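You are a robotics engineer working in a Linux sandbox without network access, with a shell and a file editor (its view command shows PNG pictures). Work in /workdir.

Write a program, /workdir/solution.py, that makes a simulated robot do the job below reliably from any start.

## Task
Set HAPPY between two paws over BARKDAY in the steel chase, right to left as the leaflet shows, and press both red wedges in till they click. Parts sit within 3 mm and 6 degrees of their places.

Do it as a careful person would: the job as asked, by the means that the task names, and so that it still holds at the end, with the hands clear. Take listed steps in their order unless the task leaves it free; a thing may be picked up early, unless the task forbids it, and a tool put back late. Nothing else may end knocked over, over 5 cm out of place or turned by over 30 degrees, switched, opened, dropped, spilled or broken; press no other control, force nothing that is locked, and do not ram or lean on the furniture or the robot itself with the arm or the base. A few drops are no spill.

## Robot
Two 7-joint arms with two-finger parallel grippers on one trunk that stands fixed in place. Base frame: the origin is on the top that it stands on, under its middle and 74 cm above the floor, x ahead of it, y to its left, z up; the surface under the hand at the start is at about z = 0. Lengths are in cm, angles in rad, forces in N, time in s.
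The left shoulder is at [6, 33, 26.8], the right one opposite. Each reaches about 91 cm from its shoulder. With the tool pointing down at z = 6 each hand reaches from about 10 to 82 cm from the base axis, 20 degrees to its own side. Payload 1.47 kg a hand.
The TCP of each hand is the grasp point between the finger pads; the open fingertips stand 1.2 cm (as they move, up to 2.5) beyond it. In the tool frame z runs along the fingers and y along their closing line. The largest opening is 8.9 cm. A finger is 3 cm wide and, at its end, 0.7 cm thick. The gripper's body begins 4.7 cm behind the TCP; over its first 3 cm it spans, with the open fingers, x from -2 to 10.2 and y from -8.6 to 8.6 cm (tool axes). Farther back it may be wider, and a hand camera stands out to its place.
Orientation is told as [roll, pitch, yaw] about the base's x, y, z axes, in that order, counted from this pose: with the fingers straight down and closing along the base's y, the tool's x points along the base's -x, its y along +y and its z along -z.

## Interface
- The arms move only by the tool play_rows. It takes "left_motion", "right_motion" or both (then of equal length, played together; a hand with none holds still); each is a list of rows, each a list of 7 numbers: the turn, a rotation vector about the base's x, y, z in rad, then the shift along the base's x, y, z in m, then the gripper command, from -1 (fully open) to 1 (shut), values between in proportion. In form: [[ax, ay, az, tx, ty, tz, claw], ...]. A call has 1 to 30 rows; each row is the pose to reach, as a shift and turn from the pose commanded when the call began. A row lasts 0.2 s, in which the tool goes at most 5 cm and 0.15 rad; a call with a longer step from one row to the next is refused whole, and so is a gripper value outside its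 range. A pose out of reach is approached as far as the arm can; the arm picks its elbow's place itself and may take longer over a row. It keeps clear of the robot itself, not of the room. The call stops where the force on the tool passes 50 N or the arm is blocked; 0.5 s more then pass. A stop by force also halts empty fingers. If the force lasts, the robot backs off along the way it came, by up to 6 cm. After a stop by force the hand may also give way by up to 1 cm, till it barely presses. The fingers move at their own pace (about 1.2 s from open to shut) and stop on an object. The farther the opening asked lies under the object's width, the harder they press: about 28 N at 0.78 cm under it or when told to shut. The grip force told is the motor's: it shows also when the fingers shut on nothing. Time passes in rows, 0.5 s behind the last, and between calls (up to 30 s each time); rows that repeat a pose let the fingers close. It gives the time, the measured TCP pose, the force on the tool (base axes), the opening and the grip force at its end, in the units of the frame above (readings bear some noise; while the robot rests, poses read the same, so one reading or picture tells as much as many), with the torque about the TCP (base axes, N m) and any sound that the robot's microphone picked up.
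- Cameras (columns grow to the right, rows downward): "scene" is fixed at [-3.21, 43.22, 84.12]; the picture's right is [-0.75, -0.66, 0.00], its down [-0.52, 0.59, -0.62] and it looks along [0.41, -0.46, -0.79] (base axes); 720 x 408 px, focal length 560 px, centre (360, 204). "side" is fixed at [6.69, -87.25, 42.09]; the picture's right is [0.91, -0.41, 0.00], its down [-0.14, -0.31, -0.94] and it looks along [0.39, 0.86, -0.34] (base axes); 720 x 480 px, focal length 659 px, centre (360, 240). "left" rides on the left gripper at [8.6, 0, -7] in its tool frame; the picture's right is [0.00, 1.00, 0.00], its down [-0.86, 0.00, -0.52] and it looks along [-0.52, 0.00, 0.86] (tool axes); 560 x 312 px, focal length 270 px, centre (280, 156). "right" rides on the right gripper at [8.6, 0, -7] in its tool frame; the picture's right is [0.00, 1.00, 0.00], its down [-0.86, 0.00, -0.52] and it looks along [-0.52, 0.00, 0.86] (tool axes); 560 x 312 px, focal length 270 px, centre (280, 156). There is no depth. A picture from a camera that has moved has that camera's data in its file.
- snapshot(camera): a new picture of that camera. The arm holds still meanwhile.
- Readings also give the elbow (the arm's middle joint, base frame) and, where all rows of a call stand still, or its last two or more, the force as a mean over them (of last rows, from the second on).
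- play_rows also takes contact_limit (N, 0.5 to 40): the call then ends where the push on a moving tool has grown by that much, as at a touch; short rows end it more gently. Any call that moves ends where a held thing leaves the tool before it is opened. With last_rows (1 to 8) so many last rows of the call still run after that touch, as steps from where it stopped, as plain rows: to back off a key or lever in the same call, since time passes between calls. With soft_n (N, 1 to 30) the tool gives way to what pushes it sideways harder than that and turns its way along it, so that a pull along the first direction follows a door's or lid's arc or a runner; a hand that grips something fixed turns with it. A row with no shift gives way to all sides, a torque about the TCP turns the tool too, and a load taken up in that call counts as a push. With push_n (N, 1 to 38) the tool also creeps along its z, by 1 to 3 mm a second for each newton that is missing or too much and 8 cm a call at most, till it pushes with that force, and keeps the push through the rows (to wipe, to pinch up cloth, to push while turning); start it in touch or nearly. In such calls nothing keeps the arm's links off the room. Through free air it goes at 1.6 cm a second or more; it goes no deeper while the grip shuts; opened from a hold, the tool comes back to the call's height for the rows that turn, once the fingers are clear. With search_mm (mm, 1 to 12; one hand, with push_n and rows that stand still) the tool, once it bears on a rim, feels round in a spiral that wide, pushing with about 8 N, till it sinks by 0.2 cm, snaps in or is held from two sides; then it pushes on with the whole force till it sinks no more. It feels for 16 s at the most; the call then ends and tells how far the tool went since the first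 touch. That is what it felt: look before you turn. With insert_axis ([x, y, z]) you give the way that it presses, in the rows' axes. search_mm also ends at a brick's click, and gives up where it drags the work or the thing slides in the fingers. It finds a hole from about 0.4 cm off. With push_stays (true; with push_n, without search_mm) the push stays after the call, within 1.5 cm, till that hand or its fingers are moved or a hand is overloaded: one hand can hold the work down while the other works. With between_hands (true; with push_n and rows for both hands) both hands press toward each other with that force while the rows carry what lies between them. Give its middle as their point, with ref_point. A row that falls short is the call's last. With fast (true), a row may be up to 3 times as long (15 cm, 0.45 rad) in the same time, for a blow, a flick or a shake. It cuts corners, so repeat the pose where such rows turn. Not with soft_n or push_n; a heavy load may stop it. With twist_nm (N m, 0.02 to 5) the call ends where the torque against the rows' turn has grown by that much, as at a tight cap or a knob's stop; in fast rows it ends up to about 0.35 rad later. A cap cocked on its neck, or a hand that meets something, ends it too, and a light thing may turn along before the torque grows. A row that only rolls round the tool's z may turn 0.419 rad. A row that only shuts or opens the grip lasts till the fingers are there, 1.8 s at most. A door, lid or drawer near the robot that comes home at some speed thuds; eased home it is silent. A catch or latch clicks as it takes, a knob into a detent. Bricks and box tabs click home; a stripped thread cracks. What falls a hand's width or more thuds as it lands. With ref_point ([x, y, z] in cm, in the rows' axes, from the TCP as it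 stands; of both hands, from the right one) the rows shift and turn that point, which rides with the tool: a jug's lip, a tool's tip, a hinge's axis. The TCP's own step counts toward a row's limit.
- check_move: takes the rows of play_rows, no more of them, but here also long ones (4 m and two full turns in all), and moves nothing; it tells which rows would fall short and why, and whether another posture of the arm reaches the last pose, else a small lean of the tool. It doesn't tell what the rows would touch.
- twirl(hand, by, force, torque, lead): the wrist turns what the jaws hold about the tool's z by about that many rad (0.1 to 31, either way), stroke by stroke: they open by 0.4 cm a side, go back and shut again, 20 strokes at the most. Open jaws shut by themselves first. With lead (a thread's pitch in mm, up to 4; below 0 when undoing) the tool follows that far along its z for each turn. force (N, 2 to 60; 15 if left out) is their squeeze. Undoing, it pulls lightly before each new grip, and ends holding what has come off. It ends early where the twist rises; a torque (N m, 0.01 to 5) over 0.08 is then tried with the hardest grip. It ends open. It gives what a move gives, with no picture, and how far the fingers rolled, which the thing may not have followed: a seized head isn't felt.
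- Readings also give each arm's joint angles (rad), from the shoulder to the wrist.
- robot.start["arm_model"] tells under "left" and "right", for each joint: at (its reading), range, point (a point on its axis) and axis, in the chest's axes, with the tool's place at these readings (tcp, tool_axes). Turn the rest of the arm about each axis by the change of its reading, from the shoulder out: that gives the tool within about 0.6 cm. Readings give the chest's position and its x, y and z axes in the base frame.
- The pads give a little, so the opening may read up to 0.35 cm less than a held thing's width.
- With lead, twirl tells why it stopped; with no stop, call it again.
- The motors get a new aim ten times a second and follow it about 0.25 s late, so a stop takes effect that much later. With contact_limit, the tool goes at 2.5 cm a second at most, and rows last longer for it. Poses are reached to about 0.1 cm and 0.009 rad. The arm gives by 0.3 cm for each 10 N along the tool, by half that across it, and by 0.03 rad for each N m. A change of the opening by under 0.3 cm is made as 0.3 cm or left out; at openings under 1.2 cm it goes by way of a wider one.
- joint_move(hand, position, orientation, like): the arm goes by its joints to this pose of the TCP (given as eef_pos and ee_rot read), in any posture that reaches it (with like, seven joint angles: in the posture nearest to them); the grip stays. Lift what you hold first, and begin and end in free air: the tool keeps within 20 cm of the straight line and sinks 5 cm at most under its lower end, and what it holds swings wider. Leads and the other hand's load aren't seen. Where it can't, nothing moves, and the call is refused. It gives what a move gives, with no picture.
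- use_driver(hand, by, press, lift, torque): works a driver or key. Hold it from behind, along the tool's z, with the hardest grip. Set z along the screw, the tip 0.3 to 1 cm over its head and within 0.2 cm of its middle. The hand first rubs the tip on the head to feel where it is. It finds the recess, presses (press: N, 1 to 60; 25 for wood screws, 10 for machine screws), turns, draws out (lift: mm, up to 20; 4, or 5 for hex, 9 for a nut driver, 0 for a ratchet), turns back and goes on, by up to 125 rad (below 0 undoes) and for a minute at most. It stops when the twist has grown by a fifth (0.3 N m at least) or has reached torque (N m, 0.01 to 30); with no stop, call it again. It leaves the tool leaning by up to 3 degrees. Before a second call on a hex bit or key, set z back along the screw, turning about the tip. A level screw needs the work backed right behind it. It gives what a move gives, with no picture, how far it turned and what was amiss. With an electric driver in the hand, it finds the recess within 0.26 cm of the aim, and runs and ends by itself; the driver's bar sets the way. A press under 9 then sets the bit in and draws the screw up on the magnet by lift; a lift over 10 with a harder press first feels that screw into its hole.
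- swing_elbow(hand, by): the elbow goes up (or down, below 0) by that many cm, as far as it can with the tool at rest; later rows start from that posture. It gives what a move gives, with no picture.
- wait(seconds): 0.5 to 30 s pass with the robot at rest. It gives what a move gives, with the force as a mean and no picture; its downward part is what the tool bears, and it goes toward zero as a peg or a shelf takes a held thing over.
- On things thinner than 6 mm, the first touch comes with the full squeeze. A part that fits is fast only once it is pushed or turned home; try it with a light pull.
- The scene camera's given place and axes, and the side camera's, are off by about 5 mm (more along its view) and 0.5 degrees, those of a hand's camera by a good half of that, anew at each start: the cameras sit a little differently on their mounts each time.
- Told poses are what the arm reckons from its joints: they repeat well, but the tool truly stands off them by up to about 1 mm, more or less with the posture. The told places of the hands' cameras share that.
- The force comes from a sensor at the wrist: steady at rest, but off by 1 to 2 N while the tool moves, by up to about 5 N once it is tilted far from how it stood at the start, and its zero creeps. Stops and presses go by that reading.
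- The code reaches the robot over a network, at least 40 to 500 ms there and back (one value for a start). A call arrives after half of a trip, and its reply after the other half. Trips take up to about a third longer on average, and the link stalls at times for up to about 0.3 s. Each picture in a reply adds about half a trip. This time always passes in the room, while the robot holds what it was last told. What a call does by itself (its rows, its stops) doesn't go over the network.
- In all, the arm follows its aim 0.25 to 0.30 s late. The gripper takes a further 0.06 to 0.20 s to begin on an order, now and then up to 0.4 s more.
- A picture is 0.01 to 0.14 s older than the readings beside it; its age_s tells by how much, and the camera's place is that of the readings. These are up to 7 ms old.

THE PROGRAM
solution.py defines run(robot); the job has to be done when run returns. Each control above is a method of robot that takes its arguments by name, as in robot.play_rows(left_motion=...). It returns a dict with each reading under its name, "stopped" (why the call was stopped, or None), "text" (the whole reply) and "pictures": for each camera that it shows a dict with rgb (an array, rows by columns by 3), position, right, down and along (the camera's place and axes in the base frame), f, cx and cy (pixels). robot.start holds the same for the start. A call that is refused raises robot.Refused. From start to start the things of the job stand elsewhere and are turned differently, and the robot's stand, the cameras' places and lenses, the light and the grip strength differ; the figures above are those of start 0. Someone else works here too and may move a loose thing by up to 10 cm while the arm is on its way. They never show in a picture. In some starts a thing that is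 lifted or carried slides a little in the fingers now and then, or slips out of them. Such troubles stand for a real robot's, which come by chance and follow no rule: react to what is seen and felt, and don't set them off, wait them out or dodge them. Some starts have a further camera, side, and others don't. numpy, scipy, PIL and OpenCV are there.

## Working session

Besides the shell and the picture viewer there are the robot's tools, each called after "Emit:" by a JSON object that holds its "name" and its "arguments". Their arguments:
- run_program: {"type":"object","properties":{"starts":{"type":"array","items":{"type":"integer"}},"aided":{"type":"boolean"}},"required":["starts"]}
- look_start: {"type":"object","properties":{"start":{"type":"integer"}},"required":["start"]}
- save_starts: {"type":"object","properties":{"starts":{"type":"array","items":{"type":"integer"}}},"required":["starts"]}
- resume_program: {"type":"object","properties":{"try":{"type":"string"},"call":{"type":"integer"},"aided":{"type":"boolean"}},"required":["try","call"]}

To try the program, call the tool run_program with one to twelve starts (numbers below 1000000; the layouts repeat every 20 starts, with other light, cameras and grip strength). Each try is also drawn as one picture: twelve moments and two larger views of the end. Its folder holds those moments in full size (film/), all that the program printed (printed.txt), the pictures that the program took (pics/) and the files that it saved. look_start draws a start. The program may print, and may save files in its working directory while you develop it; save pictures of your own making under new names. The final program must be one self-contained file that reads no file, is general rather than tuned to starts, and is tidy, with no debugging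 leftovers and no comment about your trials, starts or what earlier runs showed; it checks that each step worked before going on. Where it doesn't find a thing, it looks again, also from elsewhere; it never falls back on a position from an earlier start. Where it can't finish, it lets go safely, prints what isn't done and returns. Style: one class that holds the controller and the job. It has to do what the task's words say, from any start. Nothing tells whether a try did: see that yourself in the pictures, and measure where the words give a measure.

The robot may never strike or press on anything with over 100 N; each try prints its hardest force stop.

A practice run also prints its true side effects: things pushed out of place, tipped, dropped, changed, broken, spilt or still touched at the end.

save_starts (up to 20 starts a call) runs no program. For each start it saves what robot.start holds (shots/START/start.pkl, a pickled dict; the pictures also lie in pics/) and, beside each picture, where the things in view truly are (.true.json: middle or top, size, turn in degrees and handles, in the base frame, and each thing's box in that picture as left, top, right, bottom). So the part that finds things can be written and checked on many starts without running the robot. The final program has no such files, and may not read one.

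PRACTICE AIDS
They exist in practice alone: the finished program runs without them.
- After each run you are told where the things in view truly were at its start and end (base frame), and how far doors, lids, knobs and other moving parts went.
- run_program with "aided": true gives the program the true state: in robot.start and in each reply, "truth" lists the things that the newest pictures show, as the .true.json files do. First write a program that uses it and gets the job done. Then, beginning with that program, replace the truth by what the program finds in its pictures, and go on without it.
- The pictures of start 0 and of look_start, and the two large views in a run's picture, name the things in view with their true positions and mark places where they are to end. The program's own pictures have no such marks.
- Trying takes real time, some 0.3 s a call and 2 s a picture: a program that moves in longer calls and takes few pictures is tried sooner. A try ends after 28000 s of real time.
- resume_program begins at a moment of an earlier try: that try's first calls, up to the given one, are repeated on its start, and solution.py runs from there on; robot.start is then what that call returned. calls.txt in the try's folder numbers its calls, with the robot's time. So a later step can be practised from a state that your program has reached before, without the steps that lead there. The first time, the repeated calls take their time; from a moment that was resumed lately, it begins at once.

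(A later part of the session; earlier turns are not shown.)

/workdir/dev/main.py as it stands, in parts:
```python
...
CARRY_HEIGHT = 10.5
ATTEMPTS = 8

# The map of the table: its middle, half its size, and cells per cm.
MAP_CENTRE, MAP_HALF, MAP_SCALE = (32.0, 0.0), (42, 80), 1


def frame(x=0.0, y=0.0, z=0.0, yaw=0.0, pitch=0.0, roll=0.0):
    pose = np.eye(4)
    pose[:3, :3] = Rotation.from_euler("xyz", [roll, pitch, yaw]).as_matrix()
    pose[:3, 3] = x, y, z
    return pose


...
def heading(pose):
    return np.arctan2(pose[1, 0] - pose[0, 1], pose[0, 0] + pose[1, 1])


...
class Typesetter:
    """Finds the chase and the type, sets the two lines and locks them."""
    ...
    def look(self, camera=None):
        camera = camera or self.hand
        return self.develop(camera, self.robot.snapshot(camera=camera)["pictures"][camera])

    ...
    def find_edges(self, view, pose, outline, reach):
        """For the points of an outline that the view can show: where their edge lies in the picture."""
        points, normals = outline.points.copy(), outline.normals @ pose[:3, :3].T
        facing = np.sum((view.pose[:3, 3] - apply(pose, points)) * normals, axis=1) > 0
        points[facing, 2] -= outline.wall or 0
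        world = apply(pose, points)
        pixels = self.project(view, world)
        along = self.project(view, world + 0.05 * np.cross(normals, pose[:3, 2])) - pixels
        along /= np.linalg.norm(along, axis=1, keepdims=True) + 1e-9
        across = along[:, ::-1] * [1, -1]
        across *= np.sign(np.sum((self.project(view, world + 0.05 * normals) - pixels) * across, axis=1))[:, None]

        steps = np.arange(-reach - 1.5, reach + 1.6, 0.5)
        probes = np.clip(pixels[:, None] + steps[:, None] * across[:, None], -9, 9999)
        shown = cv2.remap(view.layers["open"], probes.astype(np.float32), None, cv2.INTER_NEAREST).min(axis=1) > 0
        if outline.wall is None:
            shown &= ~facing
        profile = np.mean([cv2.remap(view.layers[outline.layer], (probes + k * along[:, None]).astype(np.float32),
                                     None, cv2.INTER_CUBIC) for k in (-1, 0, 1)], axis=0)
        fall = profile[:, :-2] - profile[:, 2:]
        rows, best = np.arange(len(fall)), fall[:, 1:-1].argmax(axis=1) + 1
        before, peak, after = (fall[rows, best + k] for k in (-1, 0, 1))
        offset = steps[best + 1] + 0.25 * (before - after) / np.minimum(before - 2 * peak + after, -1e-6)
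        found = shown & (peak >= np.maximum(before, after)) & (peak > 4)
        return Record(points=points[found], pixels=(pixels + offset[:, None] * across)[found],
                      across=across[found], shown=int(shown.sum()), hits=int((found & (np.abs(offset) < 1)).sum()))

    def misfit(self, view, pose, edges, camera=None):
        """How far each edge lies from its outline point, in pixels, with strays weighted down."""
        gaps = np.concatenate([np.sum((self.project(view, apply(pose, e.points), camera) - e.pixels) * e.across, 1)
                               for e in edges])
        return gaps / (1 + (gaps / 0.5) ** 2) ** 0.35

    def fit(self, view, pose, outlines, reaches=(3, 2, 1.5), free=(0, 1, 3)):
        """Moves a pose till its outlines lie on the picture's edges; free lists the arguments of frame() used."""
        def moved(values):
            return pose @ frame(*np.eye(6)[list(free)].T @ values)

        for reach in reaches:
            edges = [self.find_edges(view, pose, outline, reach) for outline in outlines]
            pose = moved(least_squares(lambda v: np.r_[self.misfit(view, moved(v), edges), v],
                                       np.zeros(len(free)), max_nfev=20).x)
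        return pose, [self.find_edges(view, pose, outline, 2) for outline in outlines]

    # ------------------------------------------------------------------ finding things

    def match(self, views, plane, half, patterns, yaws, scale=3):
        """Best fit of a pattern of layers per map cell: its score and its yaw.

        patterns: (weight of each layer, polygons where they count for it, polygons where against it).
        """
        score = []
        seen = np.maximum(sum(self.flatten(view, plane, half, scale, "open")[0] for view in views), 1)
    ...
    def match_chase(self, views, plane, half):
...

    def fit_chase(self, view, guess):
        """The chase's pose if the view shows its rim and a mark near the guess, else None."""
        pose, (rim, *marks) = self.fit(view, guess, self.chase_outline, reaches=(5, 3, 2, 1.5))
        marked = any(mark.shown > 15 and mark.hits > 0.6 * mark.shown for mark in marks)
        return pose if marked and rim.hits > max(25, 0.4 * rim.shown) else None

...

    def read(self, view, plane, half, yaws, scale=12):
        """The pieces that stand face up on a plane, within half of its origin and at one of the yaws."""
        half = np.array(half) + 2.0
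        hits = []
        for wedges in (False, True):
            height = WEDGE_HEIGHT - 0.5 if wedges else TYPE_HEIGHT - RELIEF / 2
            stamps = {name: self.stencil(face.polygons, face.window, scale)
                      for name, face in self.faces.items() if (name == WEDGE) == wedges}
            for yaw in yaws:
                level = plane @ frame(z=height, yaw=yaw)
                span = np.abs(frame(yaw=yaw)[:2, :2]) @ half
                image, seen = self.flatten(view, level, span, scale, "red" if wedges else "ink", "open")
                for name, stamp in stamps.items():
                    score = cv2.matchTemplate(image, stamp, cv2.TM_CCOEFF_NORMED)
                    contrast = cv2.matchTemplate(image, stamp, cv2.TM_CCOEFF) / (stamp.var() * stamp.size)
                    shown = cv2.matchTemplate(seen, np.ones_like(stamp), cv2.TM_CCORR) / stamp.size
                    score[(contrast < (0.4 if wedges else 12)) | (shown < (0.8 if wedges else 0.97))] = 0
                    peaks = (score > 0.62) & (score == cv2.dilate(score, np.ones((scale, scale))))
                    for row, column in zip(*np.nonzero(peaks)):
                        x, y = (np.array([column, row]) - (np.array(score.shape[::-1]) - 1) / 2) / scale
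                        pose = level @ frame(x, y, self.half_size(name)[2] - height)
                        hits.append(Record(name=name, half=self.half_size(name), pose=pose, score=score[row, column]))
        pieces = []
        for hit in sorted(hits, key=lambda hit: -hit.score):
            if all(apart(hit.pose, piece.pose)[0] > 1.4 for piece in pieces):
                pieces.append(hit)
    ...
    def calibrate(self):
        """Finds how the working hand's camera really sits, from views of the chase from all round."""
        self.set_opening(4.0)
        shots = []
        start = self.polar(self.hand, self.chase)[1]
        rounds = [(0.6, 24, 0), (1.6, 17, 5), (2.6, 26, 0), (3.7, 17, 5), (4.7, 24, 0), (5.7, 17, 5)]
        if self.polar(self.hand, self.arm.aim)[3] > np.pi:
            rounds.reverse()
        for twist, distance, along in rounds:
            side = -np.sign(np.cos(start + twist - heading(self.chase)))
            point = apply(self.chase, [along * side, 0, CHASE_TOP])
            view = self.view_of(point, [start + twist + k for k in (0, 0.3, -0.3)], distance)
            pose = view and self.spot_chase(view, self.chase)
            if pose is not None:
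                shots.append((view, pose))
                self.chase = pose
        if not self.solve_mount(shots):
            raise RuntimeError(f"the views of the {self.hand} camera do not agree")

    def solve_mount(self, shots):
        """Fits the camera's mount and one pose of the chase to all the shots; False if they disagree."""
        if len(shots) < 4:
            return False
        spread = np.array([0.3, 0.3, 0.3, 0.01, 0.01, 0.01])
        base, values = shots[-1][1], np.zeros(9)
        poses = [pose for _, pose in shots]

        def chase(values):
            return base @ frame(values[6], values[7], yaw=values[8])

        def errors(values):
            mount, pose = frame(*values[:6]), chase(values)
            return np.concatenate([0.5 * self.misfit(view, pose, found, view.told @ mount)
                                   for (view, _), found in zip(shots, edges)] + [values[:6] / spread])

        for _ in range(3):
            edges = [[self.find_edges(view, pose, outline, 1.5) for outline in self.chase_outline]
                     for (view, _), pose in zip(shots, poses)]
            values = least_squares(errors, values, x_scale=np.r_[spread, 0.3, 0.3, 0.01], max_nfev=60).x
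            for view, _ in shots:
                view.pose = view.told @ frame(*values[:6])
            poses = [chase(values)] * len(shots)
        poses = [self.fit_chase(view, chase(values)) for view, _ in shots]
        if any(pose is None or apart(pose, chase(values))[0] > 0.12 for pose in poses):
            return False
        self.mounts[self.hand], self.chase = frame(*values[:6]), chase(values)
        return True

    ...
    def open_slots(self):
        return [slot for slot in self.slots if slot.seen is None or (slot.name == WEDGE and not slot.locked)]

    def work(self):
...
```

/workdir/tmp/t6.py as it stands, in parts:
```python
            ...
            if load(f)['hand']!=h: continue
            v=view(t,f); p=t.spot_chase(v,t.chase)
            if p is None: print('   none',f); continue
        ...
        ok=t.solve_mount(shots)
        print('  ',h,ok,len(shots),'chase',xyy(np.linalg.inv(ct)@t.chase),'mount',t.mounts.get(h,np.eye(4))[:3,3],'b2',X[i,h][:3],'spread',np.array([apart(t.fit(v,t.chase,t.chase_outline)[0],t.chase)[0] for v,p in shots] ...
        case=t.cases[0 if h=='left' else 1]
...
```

View /workdir/tmp/a.png

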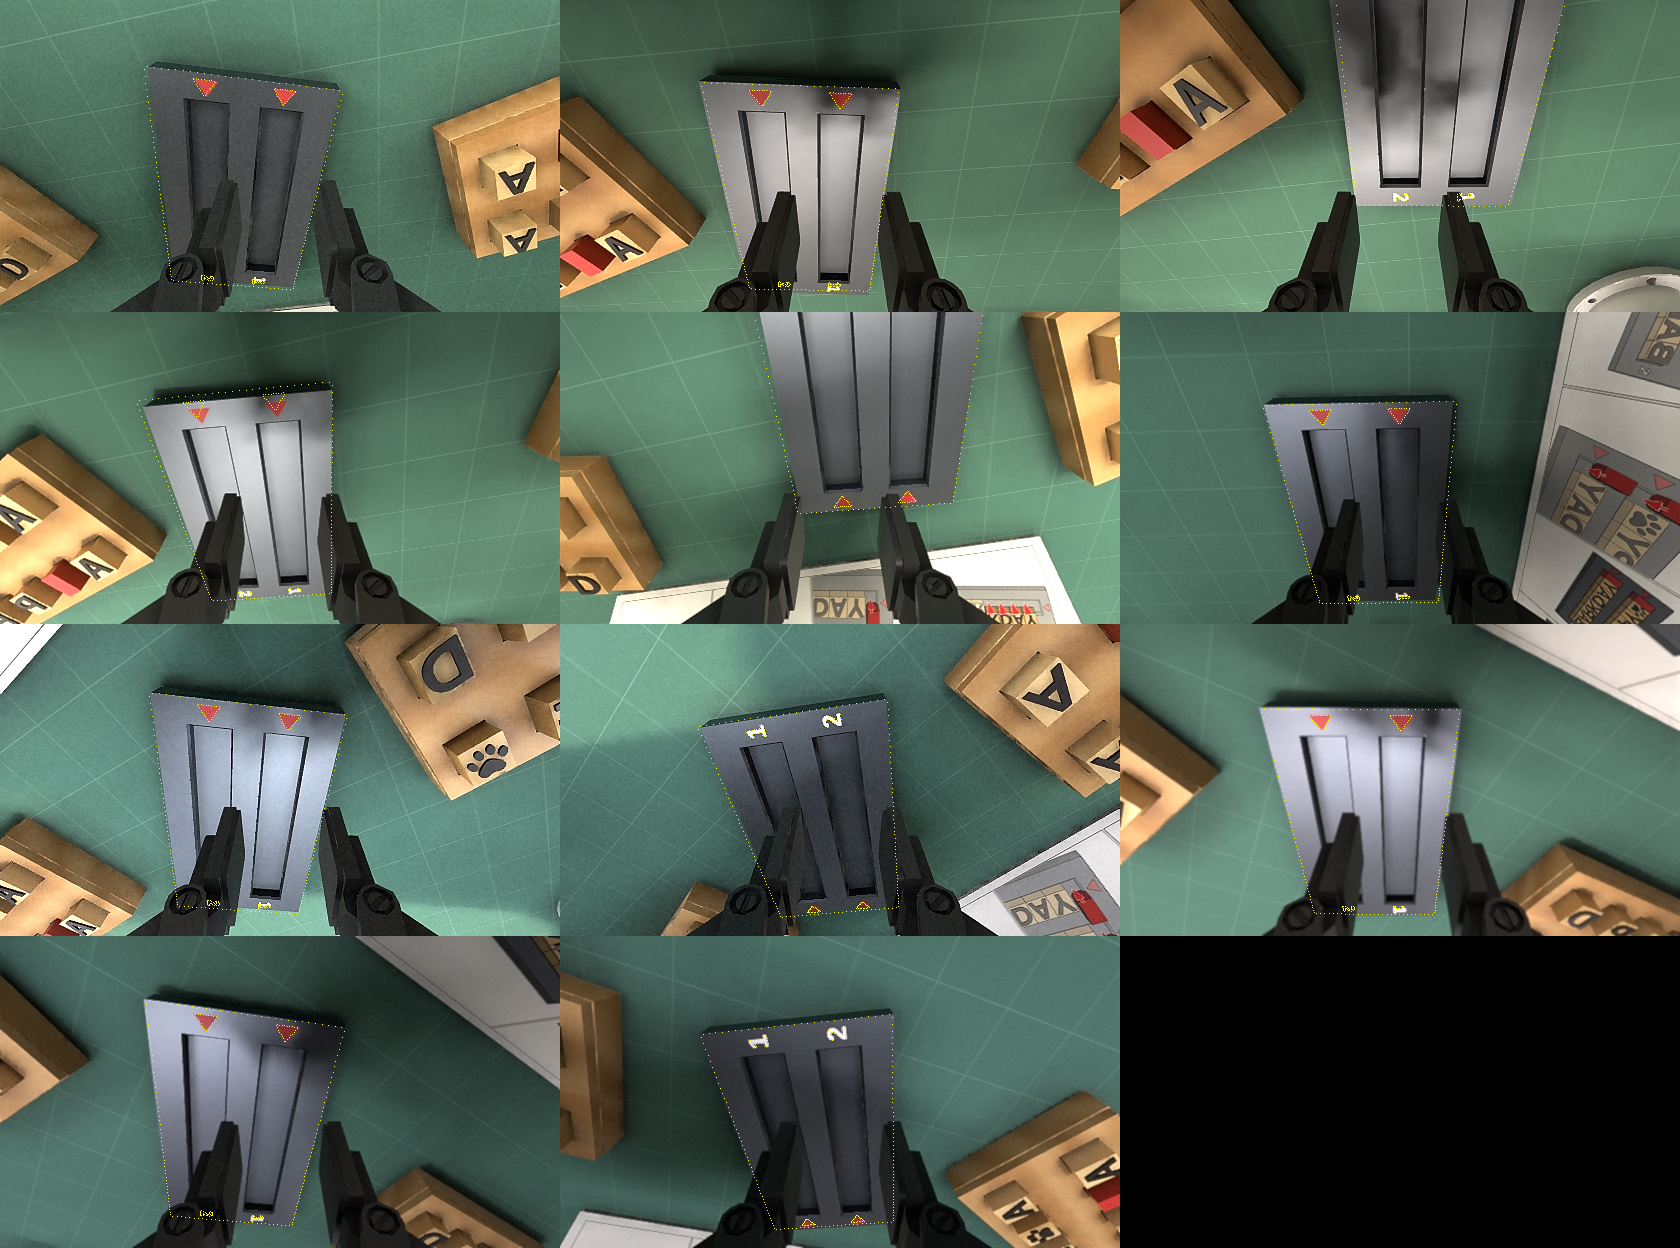

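```bash
cd /workdir; df -h . | tail -1; ls runs/006_start0/pics | head -5; cat runs/006_start0/pics/$(ls runs/006_start0/pics | grep json | head -3 | tail -1) | head -c 900; echo
python3 - <<'E'
import re
s=open('dev/main.py').read()
a=s.index('    def fit(self, view'); b=s.index('    # ------------------------------------------------------------------ finding things')
s=s[:a]+'''    def fit(self, view, pose, outlines, reaches=(3, 2, 1.5), slack=ON_A_LEVEL):
        """Moves a pose till its outlines lie on the picture's edges, within the slack of each way to move."""
        ways = np.diag(slack)[:, np.flatnonzero(slack)]
        start, values = pose, np.zeros(ways.shape[1])
        for reach in reaches:
            edges = [self.find_edges(view, pose, outline, reach) for outline in outlines]
            values = least_squares(lambda v: np.r_[self.misfit(view, start @ frame(*ways @ v), edges), v],
                                   values, max_nfev=20).x
            pose = start @ frame(*ways @ values)
        return pose, [self.find_edges(view, pose, outline, 2) for outline in outlines]

'''+s[b:]
s=s.replace('''ATTEMPTS = 8
''','''ATTEMPTS = 8

# How far a fit may move a pose, in the order of the arguments of frame().
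ON_A_LEVEL = (1.0, 1.0, 0, 0.3, 0, 0)
ROUGHLY_LEVEL = (1.0, 1.0, 0.4, 0.3, 0.02, 0.02)
''')
a=s.index('    def fit_chase('); b=s.index('    def read(self')
s=s[:a]+'''    def fit_chase(self, view, guess, slack=ON_A_LEVEL):
        """The chase's pose if the view shows its rim and a mark near the guess, else None."""
        pose, (rim, *marks) = self.fit(view, guess, self.chase_outline, (6, 4, 2.5, 1.5), slack)
        marked = any(mark.shown > 15 and mark.hits > 0.6 * mark.shown for mark in marks)
        return pose if marked and rim.hits > max(25, 0.4 * rim.shown) else None

    def spot_chase(self, view, guess, slack=ON_A_LEVEL):
        """The chase's pose from one view, also if it no longer stands at the guess."""
        pose = self.fit_chase(view, guess, slack)
        if pose is None:
            pose = self.fit_chase(view, self.match_chase([view], guess, (28, 28)).pose, slack)
        return pose

'''+s[b:]
s=s.replace('''            pose = view and self.spot_chase(view, self.chase)
            if pose is not None:
                shots.append((view, pose))
                self.chase = pose
''','''            pose = view and self.spot_chase(view, self.chase, ROUGHLY_LEVEL)
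            if pose is not None:
                shots.append((view, pose))
                self.chase = frame(*pose[:2, 3], yaw=heading(pose))
''')
s=s.replace("base, values = shots[-1][1], np.zeros(9)","base, values = self.chase, np.zeros(9)")
s=s.replace("for k in (-1, 0, 1)], axis=0)","for k in (-1.2, -0.4, 0.4, 1.2)], axis=0)")
s=s.replace("peaks = (score > 0.62) &","peaks = (score > (0.5 if wedges else 0.62)) &")
open('dev/main.py','w').write(s)
s=open('tmp/t6.py').read().replace("t.spot_chase(v,t.chase)","t.spot_chase(v,t.chase,ROUGHLY_LEVEL)").replace("            print('      ',","            0 and print('      ',")
open('tmp/t6.py','w').write(s)
E
export PYTHONPATH=dev:$PYTHONPATH; python3 tmp/t6.py | grep -v cases
```

```text
/dev/vda        252G  1.9G   80G   3% /
000_left.json
000_left.png
000_right.json
000_right.png
000_scene.json
{"position": [-3.21, 43.22, 84.12], "right": [-0.7471, -0.6648, 0.0], "down": [-0.5241, 0.589, -0.6151], "along": [0.4089, -0.4595, -0.7884], "f": 560.5, "cx": 360.0, "cy": 204.0, "age_s": 0.032}
   left True 8 chase [ 0.07 -0.05  0.    0.5 ] mount [-0.19  0.02 -0.01] b2 [-0.16  0.08 -0.01] spread [0.03 0.01 0.03 0.   0.01 0.   0.   0.02] 1.5
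   right True 8 chase [-0.1  -0.09  0.    0.52] mount [ 0.08 -0.1   0.38] b2 [0.07 0.01 0.39] spread [0.01 0.02 0.03 0.01 0.02 0.01 0.02 0.01] 1.3
   left True 7 chase [ 0.11 -0.01  0.    0.56] mount [-0.01  0.04  0.11] b2 [-0.01  0.11  0.14] spread [0.02 0.02 0.02 0.03 0.01 0.01 0.01] 1.4
   right True 7 chase [ 0.05 -0.05  0.    0.38] mount [ 0.08  0.29 -0.36] b2 [ 0.08  0.35 -0.26] spread [0.03 0.01 0.06 0.04 0.01 0.03 0.  ] 1.2
   left True 8 chase [ 0.1  -0.04  0.   -0.12] mount [ 0.13 -0.12  0.34] b2 [ 0.08 -0.12  0.37] spread [0.01 0.01 0.03 0.02 0.01 0.01 0.01 0.01] 1.2
   right True 8 chase [-0.02  0.14  0.   -0.23] mount [-0.03  0.11 -0.32] b2 [-0.11  0.22 -0.21] spread [0.01 0.01 0.02 0.01 0.02 0.04 0.04 0.01] 1.2
   left True 8 chase [0.03 0.16 0.   0.46] mount [-0.05  0.    0.04] b2 [-0.01  0.05  0.09] spread [0.03 0.04 0.03 0.03 0.03 0.01 0.03 0.03] 1.4
   right True 8 chase [0.16 0.03 0.   0.46] mount [-0.03 -0.16 -0.54] b2 [-0.02 -0.03 -0.41] spread [0.01 0.03 0.06 0.03 0.07 0.01 0.02 0.01] 1.5
   left True 6 chase [-0.16  0.04  0.    0.41] mount [0.22 0.04 0.12] b2 [0.25 0.13 0.19] spread [0.   0.03 0.03 0.02 0.03 0.02] 0.8
   right True 7 chase [0.08 0.14 0.   0.61] mount [ 0.03  0.03 -0.23] b2 [-0.02  0.14 -0.15] spread [0.03 0.03 0.03 0.01 0.03 0.02 0.05] 1.0
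   left True 7 chase [ 0.11 -0.05  0.   -0.53] mount [-0.06 -0.1   0.31] b2 [-0.1  -0.01  0.33] spread [0.02 0.01 0.01 0.04 0.01 0.02 0.01] 1.2
   right True 6 chase [-0.11 -0.14  0.   -0.46] mount [-0.04 -0.07  0.26] b2 [-0.04  0.02  0.28] spread [0.01 0.02 0.03 0.01 0.04 0.01] 0.9
```

```bash
cd /workdir; cat > dev/dbg.py <<'E'


import pickle, sys, traceback, time
np.set_printoptions(precision=2, suppress=True, linewidth=200)
_log = open("log.txt", "w")
def _say(*a):
    print(*a, file=_log, flush=True)
def _xyy(p): return np.r_[p[:3, 3], np.degrees(heading(p))]
class _Spy:
    def __init__(s, robot):
        s.r, s.start, s.Refused, s.n, s.k, s.t, s.prev = robot, robot.start, robot.Refused, 0, 0, None, {}
    def __getattr__(s, name):
        def call(**kw):
            o = getattr(s.r, name)(**kw); s.k += 1; t = s.t; h = t.hand
            who = [f.name for f in traceback.extract_stack()[:-1] if f.name in vars(Typesetter) and f.name not in ("play", "work", "look")]
            who = ">".join(who[-3:])
            if name == "snapshot":
                s.n += 1; c = kw["camera"]
                keep = {k: getattr(t, k) for k in ("mounts", "chase", "cases", "stock", "slots", "load", "mat_seen", "terrain")}
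                pickle.dump({"pic": dict(o["pictures"][c]), "truth": o.get("truth"), "hand": c, "who": who, "self": keep,
                             "last": {k: v for k, v in t.state.items() if k not in ("pictures", "arm_model", "truth")}}, open(f"{s.n:03d}.pkl", "wb"))
                _say(f"#{s.k} PIC {s.n:03d} {c} {who}")
            elif name != "check_move":
                extra = [l[:150] for l in o["text"].split("\n") if not l.startswith(("left_", "right_", "chest", "time")) and "row's line" not in l]
                _say(f"#{s.k} {o['time']} {h[0]} {who}", np.array(o[h + "_eef_pos"]), np.array(o[h + "_ee_rot"]), "F", o[h + "_ft_force"], "op", o[h + "_opening"],
                     "j3", round(o[h + "_joint angles"][2], 1), "TOUCH" if "row's line" in o["text"] else "", *extra)
            return o
        return call
def _wrap(name):
    f = getattr(Typesetter, name)
    def g(self, *a, **k):
        out = f(self, *a, **k)
        if name == "plan": _say("== PLAN", a[0].name, out.hand, "from", _xyy(out.piece.pose), "up", out.piece.pose[2, :3], "width", out.width, "goal", None if out.goal is None else _xyy(out.goal))
        if name == "spot": _say("   spot", None if out is None else (out.name, round(float(out.score), 2), round(out.fit, 2), _xyy(np.linalg.inv(a[2]) @ out.pose)))
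        if name == "fit_chase": _say("   chase", None if out is None else _xyy(np.linalg.inv(a[1]) @ out))
        if name == "feed": _say("   feed left", round(out, 2))
        if name == "read_case": _say("   case", " ".join(f"{p.name}:{p.score:.2f}" for p in out))
        if name == "survey": _say("   survey", _xyy(self.chase), [_xyy(c) for c in self.cases])
        if name == "solve_mount": _say("   mount", out, self.mounts.get(self.hand, np.eye(4))[:3, 3])
        return out
    setattr(Typesetter, name, g)
for _n in ("plan", "spot", "fit_chase", "feed", "read_case", "survey", "solve_mount"):
    _wrap(_n)
_print = print
def print(*a, **k):
    _print(*a, **k)
    if "file" not in k: _print("!!", *a, file=_log, flush=True)
def run(robot):
    spy = _Spy(robot); t = Typesetter(spy); spy.t = t
    try:
        t.work()
    except Exception:
        _say(traceback.format_exc()); print("ENDED:", traceback.format_exc().split("\n")[-2][:200], "| open", len(t.open_slots()))
        for c in (t.hand, "scene", "side"):
            try: t.look(c)
            except Exception: pass
E
cat dev/main.py dev/dbg.py > solution.py
```

```text
(no output)
```

Emit:
{"name": "run_program", "arguments": {"starts": [1,2,3,5,12,17], "aided": true}}

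```text
start 1: the program ran to its end; ended at 866 s after 361 calls; force stops 0; side effects: none; picture: runs/011_start1/film.png
truly, at the start (base frame, cm): steel type chase middle [34.9, 2.2, 0.9], turned -18.0 degrees; paw print type middle [38.3, 26.1, 3.6], turned -74.0 degrees; letter h type middle [41.7, -31.0, 3.6], turned -68.0 degrees; letter a type middle [39.5, 22.0, 3.6], turned -74.0 degrees; letter p type middle [31.4, 28.5, 3.6], turned -74.0 degrees; letter p type middle [37.0, -19.3, 3.6], turned -68.0 degrees; letter y type middle [34.9, 38.2, 3.6], turned -74.0 degrees; paw print type middle [29.8, -17.7, 3.6], turned -68.0 degrees; letter b type middle [37.2, 30.1, 3.6], turned -74.0 degrees; letter a type middle [33.7, 20.4, 3.6], turned -74.0 degrees; letter r type middle [33.0, -25.5, 3.6], turned -68.0 degrees; letter k type middle [29.1, 36.5, 3.6], turned -74.0 degrees; letter d type middle [35.4, -15.4, 3.6], turned -68.0 degrees; letter a type middle [40.2, -27.1, 3.6], turned -68.0 degrees; letter y type middle [34.6, -29.4, 3.6], turned -68.0 degrees; red locking wedge middle [32.6, 24.4, 3.5], turned -74.0 degrees
truly, at the end (base frame, cm): steel type chase middle [34.9, 2.2, 0.9], turned -18.0 degrees; paw print type middle [42.3, 2.3, 1.9], turned -18.0 degrees; letter h type middle [40.3, 3.0, 1.9], turned -18.0 degrees; letter a type middle [38.2, 3.6, 1.9], turned -18.0 degrees; letter p type middle [36.2, 4.3, 1.9], turned -18.0 degrees; letter p type middle [34.4, 4.9, 1.9], turned -18.0 degrees; letter y type middle [32.5, 5.4, 1.9], turned -18.0 degrees; paw print type middle [30.4, 6.1, 1.9], turned -18.0 degrees; letter b type middle [41.0, -2.3, 1.9], turned -18.0 degrees; letter a type middle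 [39.0, -1.7, 1.9], turned -18.0 degrees; letter r type middle [37.0, -1.0, 1.9], turned -18.0 degrees; letter k type middle [35.0, -0.4, 1.9], turned -18.0 degrees; letter d type middle [33.0, 0.3, 1.9], turned -18.0 degrees; letter a type middle [30.9, 0.9, 1.9], turned -18.0 degrees; letter y type middle [28.9, 1.5, 1.9], turned -18.0 degrees; red locking wedge middle [28.5, 6.7, 1.8], turned -17.0 degrees

start 2: the program ran to its end; ended at 582 s after 285 calls; force stops 0; side effects: none; picture: runs/011_start2/film.png
truly, at the start (base frame, cm): steel type chase middle [34.0, -14.4, 0.9], turned 173.0 degrees; paw print type middle [38.8, 3.9, 3.6], turned -68.0 degrees; letter h type middle [41.2, -55.2, 3.6], turned -101.0 degrees; letter a type middle [40.3, 0.0, 3.6], turned -68.0 degrees; letter p type middle [31.6, 5.5, 3.6], turned -68.0 degrees; letter p type middle [43.5, -42.8, 3.6], turned -101.0 degrees; letter y type middle [34.0, 15.5, 3.6], turned -68.0 degrees; paw print type middle [38.4, -37.6, 3.6], turned -101.0 degrees; letter b type middle [37.2, 7.8, 3.6], turned -68.0 degrees; letter a type middle [34.8, -2.3, 3.6], turned -68.0 degrees; letter r type middle [36.9, -45.8, 3.6], turned -101.0 degrees; letter k type middle [28.5, 13.3, 3.6], turned -68.0 degrees; letter d type middle [44.3, -38.7, 3.6], turned -101.0 degrees; letter a type middle [42.0, -51.1, 3.6], turned -101.0 degrees; letter y type middle [36.1, -50.0, 3.6], turned -101.0 degrees; red locking wedge middle [33.2, 1.6, 3.5], turned -68.0 degrees
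truly, at the end (base frame, cm): steel type chase middle [34.0, -14.4, 0.9], turned 173.0 degrees; paw print type middle [26.7, -15.9, 1.9], turned 173.0 degrees; letter h type middle [28.9, -16.2, 1.9], turned 173.0 degrees; letter a type middle [31.0, -16.5, 1.9], turned 173.0 degrees; letter p type middle [33.1, -16.7, 1.9], turned 173.0 degrees; letter p type middle [34.9, -16.9, 1.9], turned 173.0 degrees; letter y type middle [36.9, -17.2, 1.9], turned 173.0 degrees; paw print type middle [39.1, -17.5, 1.9], turned 173.0 degrees; letter b type middle [27.1, -11.1, 1.9], turned 173.0 degrees; letter a type middle [29.2, -11.4, 1.9], turned 173.0 degrees; letter r type middle [31.3, -11.6, 1.9], turned 173.0 degrees; letter k type middle [33.4, -11.9, 1.9], turned 173.0 degrees; letter d type middle [35.6, -12.2, 1.9], turned 173.0 degrees; letter a type middle [37.7, -12.5, 1.9], turned 173.0 degrees; letter y type middle [39.9, -12.7, 1.9], turned 172.0 degrees; red locking wedge middle [33.2, 1.6, 3.5], turned -68.0 degrees
ENDED: RuntimeError: the wedge is not where it was | open 2

start 3: the program ran to its end; ended at 562 s after 243 calls; force stops 0; side effects: none; picture: runs/011_start3/film.png
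truly, at the start (base frame, cm): steel type chase middle [26.9, -3.4, 0.9], turned -90.0 degrees; paw print type middle [26.2, 19.6, 3.6], turned -126.0 degrees; letter h type middle [25.3, -41.4, 3.6], turned -106.0 degrees; letter a type middle [23.7, 16.2, 3.6], turned -126.0 degrees; letter p type middle [23.9, 26.5, 3.6], turned -126.0 degrees; letter p type middle [28.6, -29.3, 3.6], turned -106.0 degrees; letter y type middle [33.7, 29.7, 3.6], turned -126.0 degrees; paw print type middle [24.0, -23.6, 3.6], turned -106.0 degrees; letter b type middle [28.7, 22.9, 3.6], turned -126.0 degrees; letter a type middle [18.9, 19.7, 3.6], turned -126.0 degrees; letter r type middle [21.7, -31.7, 3.6], turned -106.0 degrees; letter k type middle [28.9, 33.3, 3.6], turned -126.0 degrees; letter d type middle [29.8, -25.2, 3.6], turned -106.0 degrees; letter a type middle [26.4, -37.4, 3.6], turned -106.0 degrees; letter y type middle [20.6, -35.8, 3.6], turned -106.0 degrees; red locking wedge middle [21.4, 23.1, 3.5], turned -126.0 degrees
truly, at the end (base frame, cm): steel type chase middle [26.9, -3.4, 0.9], turned -90.0 degrees; paw print type middle [29.3, -10.5, 1.9], turned -90.0 degrees; letter h type middle [29.3, -8.3, 1.9], turned -90.0 degrees; letter a type middle [29.3, -6.1, 1.9], turned -90.0 degrees; letter p type middle [29.3, -4.1, 1.9], turned -90.0 degrees; letter p type middle [29.4, -2.2, 1.9], turned -90.0 degrees; letter y type middle [29.4, -0.2, 1.9], turned -90.0 degrees; paw print type middle [29.4, 2.0, 1.9], turned -90.0 degrees; letter b type middle [24.6, -10.6, 1.9], turned -90.0 degrees; letter a type middle [24.6, -8.5, 1.9], turned -90.0 degrees; letter r type middle [16.0, -18.2, 1.2], turned -106.0 degrees; letter k type middle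 [28.8, 33.2, 3.6], turned -126.0 degrees; letter d type middle [29.8, -25.3, 3.6], turned -106.0 degrees; letter a type middle [26.4, -37.4, 3.6], turned -106.0 degrees; letter y type middle [20.6, -35.8, 3.6], turned -106.0 degrees; red locking wedge middle [21.5, 23.0, 3.5], turned -126.0 degrees
ENDED: RuntimeError: the arm fell short | open 7

start 5: the program ran to its end; ended at 275 s after 120 calls; force stops 0; side effects: type p0 is still touched; picture: runs/011_start5/film.png
truly, at the start (base frame, cm): steel type chase middle [31.9, -13.9, 0.9], turned 53.0 degrees; paw print type middle [31.6, 9.7, 3.6], turned -91.0 degrees; letter h type middle [38.1, -49.8, 3.6], turned -92.0 degrees; letter a type middle [31.5, 5.5, 3.6], turned -91.0 degrees; letter p type middle [25.7, 14.0, 3.6], turned -91.0 degrees; letter p type middle [38.5, -37.2, 3.6], turned -92.0 degrees; letter y type middle [31.8, 22.3, 3.6], turned -91.0 degrees; paw print type middle [32.6, -32.9, 3.6], turned -92.0 degrees; letter b type middle [31.7, 13.9, 3.6], turned -91.0 degrees; letter a type middle [25.5, 5.6, 3.6], turned -91.0 degrees; letter r type middle [32.4, -41.3, 3.6], turned -92.0 degrees; letter k type middle [25.8, 22.4, 3.6], turned -91.0 degrees; letter d type middle [38.6, -33.0, 3.6], turned -92.0 degrees; letter a type middle [38.3, -45.6, 3.6], turned -92.0 degrees; letter y type middle [32.3, -45.5, 3.6], turned -92.0 degrees; red locking wedge middle [25.6, 9.8, 3.5], turned -91.0 degrees
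truly, at the end (base frame, cm): steel type chase middle [31.9, -13.9, 0.9], turned 53.0 degrees; paw print type middle [34.2, -6.9, 1.9], turned 53.0 degrees; letter h type middle [32.9, -8.6, 1.9], turned 53.0 degrees; letter a type middle [31.6, -10.3, 1.9], turned 53.0 degrees; letter p type middle [30.0, -12.4, 2.6], turned 53.0 degrees; letter p type middle [38.5, -37.2, 3.6], turned -92.0 degrees; letter y type middle [31.8, 22.3, 3.6], turned -91.0 degrees; paw print type middle [32.6, -32.9, 3.6], turned -92.0 degrees; letter b type middle [31.7, 13.9, 3.6], turned -91.0 degrees; letter a type middle [25.5, 5.6, 3.6], turned -91.0 degrees; letter r type middle [32.4, -41.3, 3.6], turned -92.0 degrees; letter k type middle [25.8, 22.4, 3.6], turned -91.0 degrees; letter d type middle [38.6, -33.0, 3.6], turned -92.0 degrees; letter a type middle [38.3, -45.6, 3.6], turned -92.0 degrees; letter y type middle [32.3, -45.5, 3.6], turned -92.0 degrees; red locking wedge middle [25.6, 9.8, 3.5], turned -91.0 degrees
ENDED: RuntimeError: the P does not go into the channel | open 13

start 12: the program ran to its end; ended at 231 s after 85 calls; force stops 1, the hardest at 57 N; side effects: type forme leaflet is still touched; picture: runs/011_start12/film.png
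truly, at the start (base frame, cm): steel type chase middle [20.4, -15.9, 0.9], turned -85.0 degrees; paw print type middle [20.1, 9.5, 3.6], turned -94.0 degrees; letter h type middle [24.2, -47.7, 3.6], turned -90.0 degrees; letter a type middle [19.8, 5.3, 3.6], turned -94.0 degrees; letter p type middle [14.4, 14.1, 3.6], turned -94.0 degrees; letter p type middle [24.3, -35.1, 3.6], turned -90.0 degrees; letter y type middle [21.0, 22.0, 3.6], turned -94.0 degrees; paw print type middle [18.4, -30.9, 3.6], turned -90.0 degrees; letter b type middle [20.4, 13.7, 3.6], turned -94.0 degrees; letter a type middle [13.8, 5.7, 3.6], turned -94.0 degrees; letter r type middle [18.3, -39.3, 3.6], turned -90.0 degrees; letter k type middle [15.0, 22.5, 3.6], turned -94.0 degrees; letter d type middle [24.4, -30.9, 3.6], turned -90.0 degrees; letter a type middle [24.3, -43.5, 3.6], turned -90.0 degrees; letter y type middle [18.3, -43.5, 3.6], turned -90.0 degrees; red locking wedge middle [14.1, 9.9, 3.5], turned -94.0 degrees
truly, at the end (base frame, cm): steel type chase middle [20.1, -16.0, 0.9], turned -86.0 degrees; paw print type middle [23.0, -22.8, 1.9], turned -86.0 degrees; letter h type middle [26.0, -38.3, 1.2], turned -86.0 degrees; letter a type middle [19.8, 5.3, 3.6], turned -94.0 degrees; letter p type middle [14.4, 14.1, 3.6], turned -94.0 degrees; letter p type middle [21.6, -35.6, 3.6], turned -86.0 degrees; letter y type middle [21.0, 22.0, 3.6], turned -94.0 degrees; paw print type middle [15.3, -31.9, 3.6], turned -86.0 degrees; letter b type middle [20.4, 13.7, 3.6], turned -94.0 degrees; letter a type middle [13.8, 5.7, 3.6], turned -94.0 degrees; letter r type middle [15.9, -40.2, 3.6], turned -86.0 degrees; letter k type middle [15.0, 22.5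, 3.6], turned -94.0 degrees; letter d type middle [21.3, -31.5, 3.6], turned -86.0 degrees; letter a type middle [22.2, -43.9, 3.6], turned -86.0 degrees; letter y type middle [16.2, -44.4, 3.6], turned -86.0 degrees; red locking wedge middle [14.1, 9.9, 3.5], turned -94.0 degrees
ENDED: RuntimeError: stopped in row 21 (left hand): the force on the tool passed its limit at 57 N (the readings are from after the stop); the commanded pose is now the measured one | open 15

start 17: the program ran to its end; ended at 575 s after 283 calls; force stops 0; side effects: none; picture: runs/011_start17/film.png
truly, at the start (base frame, cm): steel type chase middle [31.5, -17.3, 0.9], turned -99.0 degrees; paw print type middle [33.1, 3.6, 3.6], turned -113.0 degrees; letter h type middle [33.4, -54.1, 3.6], turned -103.0 degrees; letter a type middle [31.4, -0.3, 3.6], turned -113.0 degrees; letter p type middle [29.2, 9.8, 3.6], turned -113.0 degrees; letter p type middle [36.2, -41.8, 3.6], turned -103.0 degrees; letter y type middle [38.1, 15.1, 3.6], turned -113.0 degrees; paw print type middle [31.3, -36.4, 3.6], turned -103.0 degrees; letter b type middle [34.7, 7.4, 3.6], turned -113.0 degrees; letter a type middle [25.9, 2.1, 3.6], turned -113.0 degrees; letter r type middle [29.4, -44.6, 3.6], turned -103.0 degrees; letter k type middle [32.6, 17.5, 3.6], turned -113.0 degrees; letter d type middle [37.1, -37.7, 3.6], turned -103.0 degrees; letter a type middle [34.4, -50.0, 3.6], turned -103.0 degrees; letter y type middle [28.5, -48.7, 3.6], turned -103.0 degrees; red locking wedge middle [27.6, 6.0, 3.5], turned -113.0 degrees
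truly, at the end (base frame, cm): steel type chase middle [31.5, -17.3, 0.9], turned -99.0 degrees; paw print type middle [32.8, -24.6, 1.9], turned -99.0 degrees; letter h type middle [33.1, -22.4, 1.9], turned -99.0 degrees; letter a type middle [33.5, -20.3, 1.9], turned -99.0 degrees; letter p type middle [33.8, -18.3, 1.9], turned -99.0 degrees; letter p type middle [34.1, -16.4, 1.9], turned -98.0 degrees; letter y type middle [34.4, -14.4, 1.9], turned -98.0 degrees; paw print type middle [34.7, -12.2, 1.9], turned -98.0 degrees; letter b type middle [28.0, -24.0, 1.9], turned -99.0 degrees; letter a type middle [28.4, -22.0, 1.9], turned -99.0 degrees; letter r type middle [28.7, -19.8, 1.9], turned -99.0 degrees; letter k type middle [29.0, -17.8, 1.9], turned -99.0 degrees; letter d type middle [29.3, -15.7, 1.9], turned -98.0 degrees; letter a type middle [29.6, -13.5, 1.9], turned -98.0 degrees; letter y type middle [29.9, -11.4, 1.9], turned -98.0 degrees; red locking wedge middle [27.5, 6.0, 3.5], turned -114.0 degrees
ENDED: RuntimeError: the wedge is not where it was | open 2
```

```bash
cd /workdir; echo ---12; sed -n '/survey \[/p' runs/011_start12/log.txt; awk '/== PLAN H/{f=1} f' runs/011_start12/log.txt | grep -v '^  File\|^    ' | cut -c1-210 | head -40; echo ---5; awk '/== PLAN P/{f=1} f' runs/011_start5/log.txt | grep -v '^  File\|^    ' | cut -c1-200 | head -30; echo ---3; grep -v '^  File\|^    ' runs/011_start3/log.txt | tail -12 | cut -c1-330
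```

```text
---12
   survey [ 20.5  -15.83   0.   -84.  ] [array([ 17.5,  13.5,   0. , -93. ]), array([ 21.17, -40.17,   0.  , -90.  ])]
== PLAN H right from [ 24.19 -47.67   3.56 -90.48] up [0. 0. 1.] width 2.52 goal [ 31.   -27.     1.17 -90.48]
#67 180.6 l use>park>travel [44.32 19.61 30.74] [-0.    0.01  2.71] F [0.0, -0.2, 0.5] op 3.44 j3 0.6  left joints allow a turn about the tool's z of: [2.967, -4.189]
#68 186.3 l use>park>travel [27.9  45.01 29.95] [-0.    0.   -2.64] F [0.2, 0.2, 0.4] op 3.44 j3 0.1  left joints allow a turn about the tool's z of: [4.712, -4.712]
#69 191.5 r advance>pick>travel [ 24.21 -47.7   10.56] [ 0.    0.   -1.58] F [-0.1, 0.1, -0.1] op 3.61 j3 -0.7  right joints allow a turn about the tool's z of: [6.109, -1.745]
#70 PIC 020 right advance>pick
   spot ('H', 0.92, 1.0, array([ 0.01,  0.07,  0.  , -0.07]))
#71 193.8 r advance>pick>travel [ 24.25 -47.66   7.87] [ 0.    0.   -1.58] F [-0.2, -0.1, -0.2] op 3.61 j3 -0.7  right joints allow a turn about the tool's z of: [5.76, -1.571]
#72 197.2 r feed>shift>straight [ 24.24 -47.66   5.66] [ 0.    0.   -1.58] F [0.1, -0.1, -0.3] op 3.61 j3 -0.8  right joints allow a turn about the tool's z of: [5.585, -1.571]
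   feed left 0.0
#73 198.9 r advance>pick>set_opening [ 24.26 -47.68   5.7 ] [ 0.    0.   -1.58] F [0.1, 0.0, 0.4] op 2.52 j3 -0.8  right joints allow a turn about the tool's z of: [5.585, -1.571]
#74 201.1 r advance>pick>straight [ 24.23 -47.64  10.5 ] [ 0.    0.   -1.58] F [0.0, -0.1, -0.4] op 2.52 j3 -0.7  right joints allow a turn about the tool's z of: [5.934, -1.745]
#75 204.1 r advance>put_down>travel [ 31.03 -26.98  10.55] [ 0.    0.   -1.58] F [0.0, 0.0, -0.3] op 2.52 j3 -0.2  right joints allow a turn about the tool's z of: [5.061, -2.618]
#76 205.9 r advance>put_down>straight [ 30.96 -27.01   4.79] [ 0.    0.   -1.58] F [-0.1, 0.0, -0.2] op 2.52 j3 -0.3  right joints allow a turn about the tool's z of: [4.887, -2.443]
#77 208.8 r feed>shift>straight [ 31.07 -26.98   3.32] [ 0.    0.   -1.58] F [-0.4, 0.0, 0.3] op 2.52 j3 -0.3 TOUCH right joints allow a turn about the tool's z of: [4.712, -2.443]
   feed left 0.52
#78 210.4 r put_down>release>set_opening [ 30.98 -26.99   3.3 ] [ 0.    0.   -1.58] F [-0.2, 0.1, -0.3] op 3.44 j3 -0.3  right joints allow a turn about the tool's z of: [4.712, -2.443]
#79 212.5 r put_down>release>straight [ 31.   -27.    10.49] [ 0.    0.   -1.58] F [0.0, 0.1, -0.1] op 3.44 j3 -0.2  right joints allow a turn about the tool's z of: [5.061, -2.618]
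== PLAN H left from [ 31.   -27.     1.17 -90.48] up [-0.  0.  1.] width 2.52 goal None
#80 217.8 r use>park>travel [ 27.94 -45.04  30.  ] [0.   0.   2.64] F [-0.2, -0.1, -0.4] op 3.44 j3 -0.1  right joints allow a turn about the tool's z of: [4.712, -4.712]
#81 223.9 l advance>pick>travel [48.21 18.27 30.2 ] [-0.  -0.   2.6] F [0.7, -0.4, 0.6] op 3.72 j3 0.6  left joints allow a turn about the tool's z of: [2.793, -3.316]
#82 228.9 l advance>pick>travel [ 33.96 -24.88  24.56] [-0.02  0.03  1.63] F [-0.4, -1.0, 3.1] op 4.4 j3 0.8  left joints allow a turn about the tool's z of: [3.142, -3.316] stops so far: 1, the hardest at 57 N
Traceback (most recent call last):
RuntimeError: stopped in row 21 (left hand): the force on the tool passed its limit at 57 N (the readings are from after the stop); the commanded pose is now the measured one

!! ENDED: RuntimeError: stopped in row 21 (left hand): the force on the tool passed its limit at 57 N (the readings are from after the stop); the commanded pose is now the measured one | open 15
#83 PIC 021 left 
#84 PIC 022 scene 
#85 PIC 023 side 
---5
== PLAN P left from [ 25.75  13.82   3.56 -91.56] up [0. 0. 1.] width 2.52 goal None
#104 245.4 r use>park>travel [ 27.99 -44.96  30.04] [-0.01 -0.    2.64] F [-0.1, -0.2, -0.1] op 3.44 j3 0.1  right joints allow a turn about the tool's z of: [4.712, -4.712]
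#105 250.7 l advance>pick>travel [25.69 14.5  10.43] [-0.    0.    1.54] F [-0.1, -0.1, 0.0] op 3.72 j3 0.0  left joints allow a turn about the tool's z of: [2.967, -4.712]
#106 PIC 026 left advance>pick
   spot ('P', 0.92, 0.65, array([ 0.02, -0.02,  0.  , -0.25]))
#107 252.6 l advance>pick>travel [25.74 14.6   8.24] [-0.    0.    1.54] F [0.1, 0.0, -0.1] op 3.72 j3 0.0  left joints allow a turn about the tool's z of: [2.967, -4.712]
#108 255.8 l feed>shift>straight [25.74 14.54  6.06] [-0.    0.    1.54] F [0.1, 0.1, -0.1] op 3.72 j3 0.0  left joints allow a turn about the tool's z of: [2.967, -4.538]
   feed left 0.0
#109 257.4 l advance>pick>set_opening [25.74 14.54  6.07] [-0.    0.    1.54] F [0.1, 0.0, 0.1] op 2.52 j3 0.0  left joints allow a turn about the tool's z of: [2.967, -4.538]
#110 259.1 l advance>pick>straight [25.77 14.56 10.57] [-0.    0.    1.54] F [-0.1, 0.2, -0.2] op 2.52 j3 0.0  left joints allow a turn about the tool's z of: [2.967, -4.712]
#111 265.0 l advance>insert>travel [ 31.69 -10.15  10.48] [ 0.   -0.   -2.22] F [0.0, 0.0, 0.1] op 2.52 j3 0.3  left joints allow a turn about the tool's z of: [5.585, -1.047]
#112 PIC 027 left advance>insert
   chase [ 0.11 -0.12  0.    0.21]
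#113 267.0 l advance>insert>travel [ 29.74 -12.91   8.91] [ 0.   -0.   -2.22] F [-0.1, 0.0, -0.3] op 2.52 j3 0.3  left joints allow a turn about the tool's z of: [5.76, -1.047]
#114 268.2 l advance>insert>straight [ 29.74 -12.9    7.27] [ 0.   -0.   -2.22] F [-0.3, 0.0, 0.2] op 2.52 j3 0.3  left joints allow a turn about the tool's z of: [5.76, -1.047]
#115 271.7 l feed>shift>straight [ 29.74 -12.92   5.15] [-0.   -0.   -2.22] F [-0.3, 0.3, 0.1] op 2.52 j3 0.3 TOUCH left joints allow a turn about the tool's z of: [5.76, -1.745]
#116 272.9 l feed>shift>straight [ 29.74 -12.94   5.17] [-0.   -0.   -2.22] F [-0.3, 0.0, -0.1] op 2.52 j3 0.3  left joints allow a turn about the tool's z of: [5.76, -1.745]
#117 274.3 l feed>shift>straight [ 29.69 -12.94   5.12] [-0.   -0.   -2.22] F [-1.5, 0.4, 0.9] op 2.52 j3 0.3 TOUCH left joints allow a turn about the tool's z of: [5.76, -1.745]
   feed left 1.15
Traceback (most recent call last):
RuntimeError: the P does not go into the channel

!! ENDED: RuntimeError: the P does not go into the channel | open 13
#118 PIC 028 left 
#119 PIC 029 scene 
#120 PIC 030 side 
---3
   feed left 0.5
#238 554.8 l put_down>release>set_opening [ 16.16 -17.61   3.55] [0.   0.21 1.3 ] F [-0.4, -0.2, 0.3] op 3.44 j3 0.6  left joints allow a turn about the tool's z of: [3.316, -4.189]
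#239 556.9 l put_down>release>straight [ 16.11 -17.52  10.5 ] [0.   0.21 1.3 ] F [-0.1, -0.2, 0.2] op 3.44 j3 0.8  left joints allow a turn about the tool's z of: [0.0, -3.665]
== PLAN R left from [  16.    -18.      1.17 -105.56] up [-0.  0.  1.] width 2.52 goal None
#240 560.3 l advance>pick>travel [ 16.12 -17.49  10.52] [0.   0.14 2.34] F [0.0, -0.4, 0.1] op 3.72 j3 0.5  left hand out of reach, approached as far as the arm can: row 12 (row 12: the arm would meet the other arm; short by 0.0 cm and 0.122 rad) left joints allow a turn about the tool's z of: [4.363, 0.0]
Traceback (most recent call last):
RuntimeError: the arm fell short

!! ENDED: RuntimeError: the arm fell short | open 7
#241 PIC 046 left 
#242 PIC 047 scene 
#243 PIC 048 side 
```

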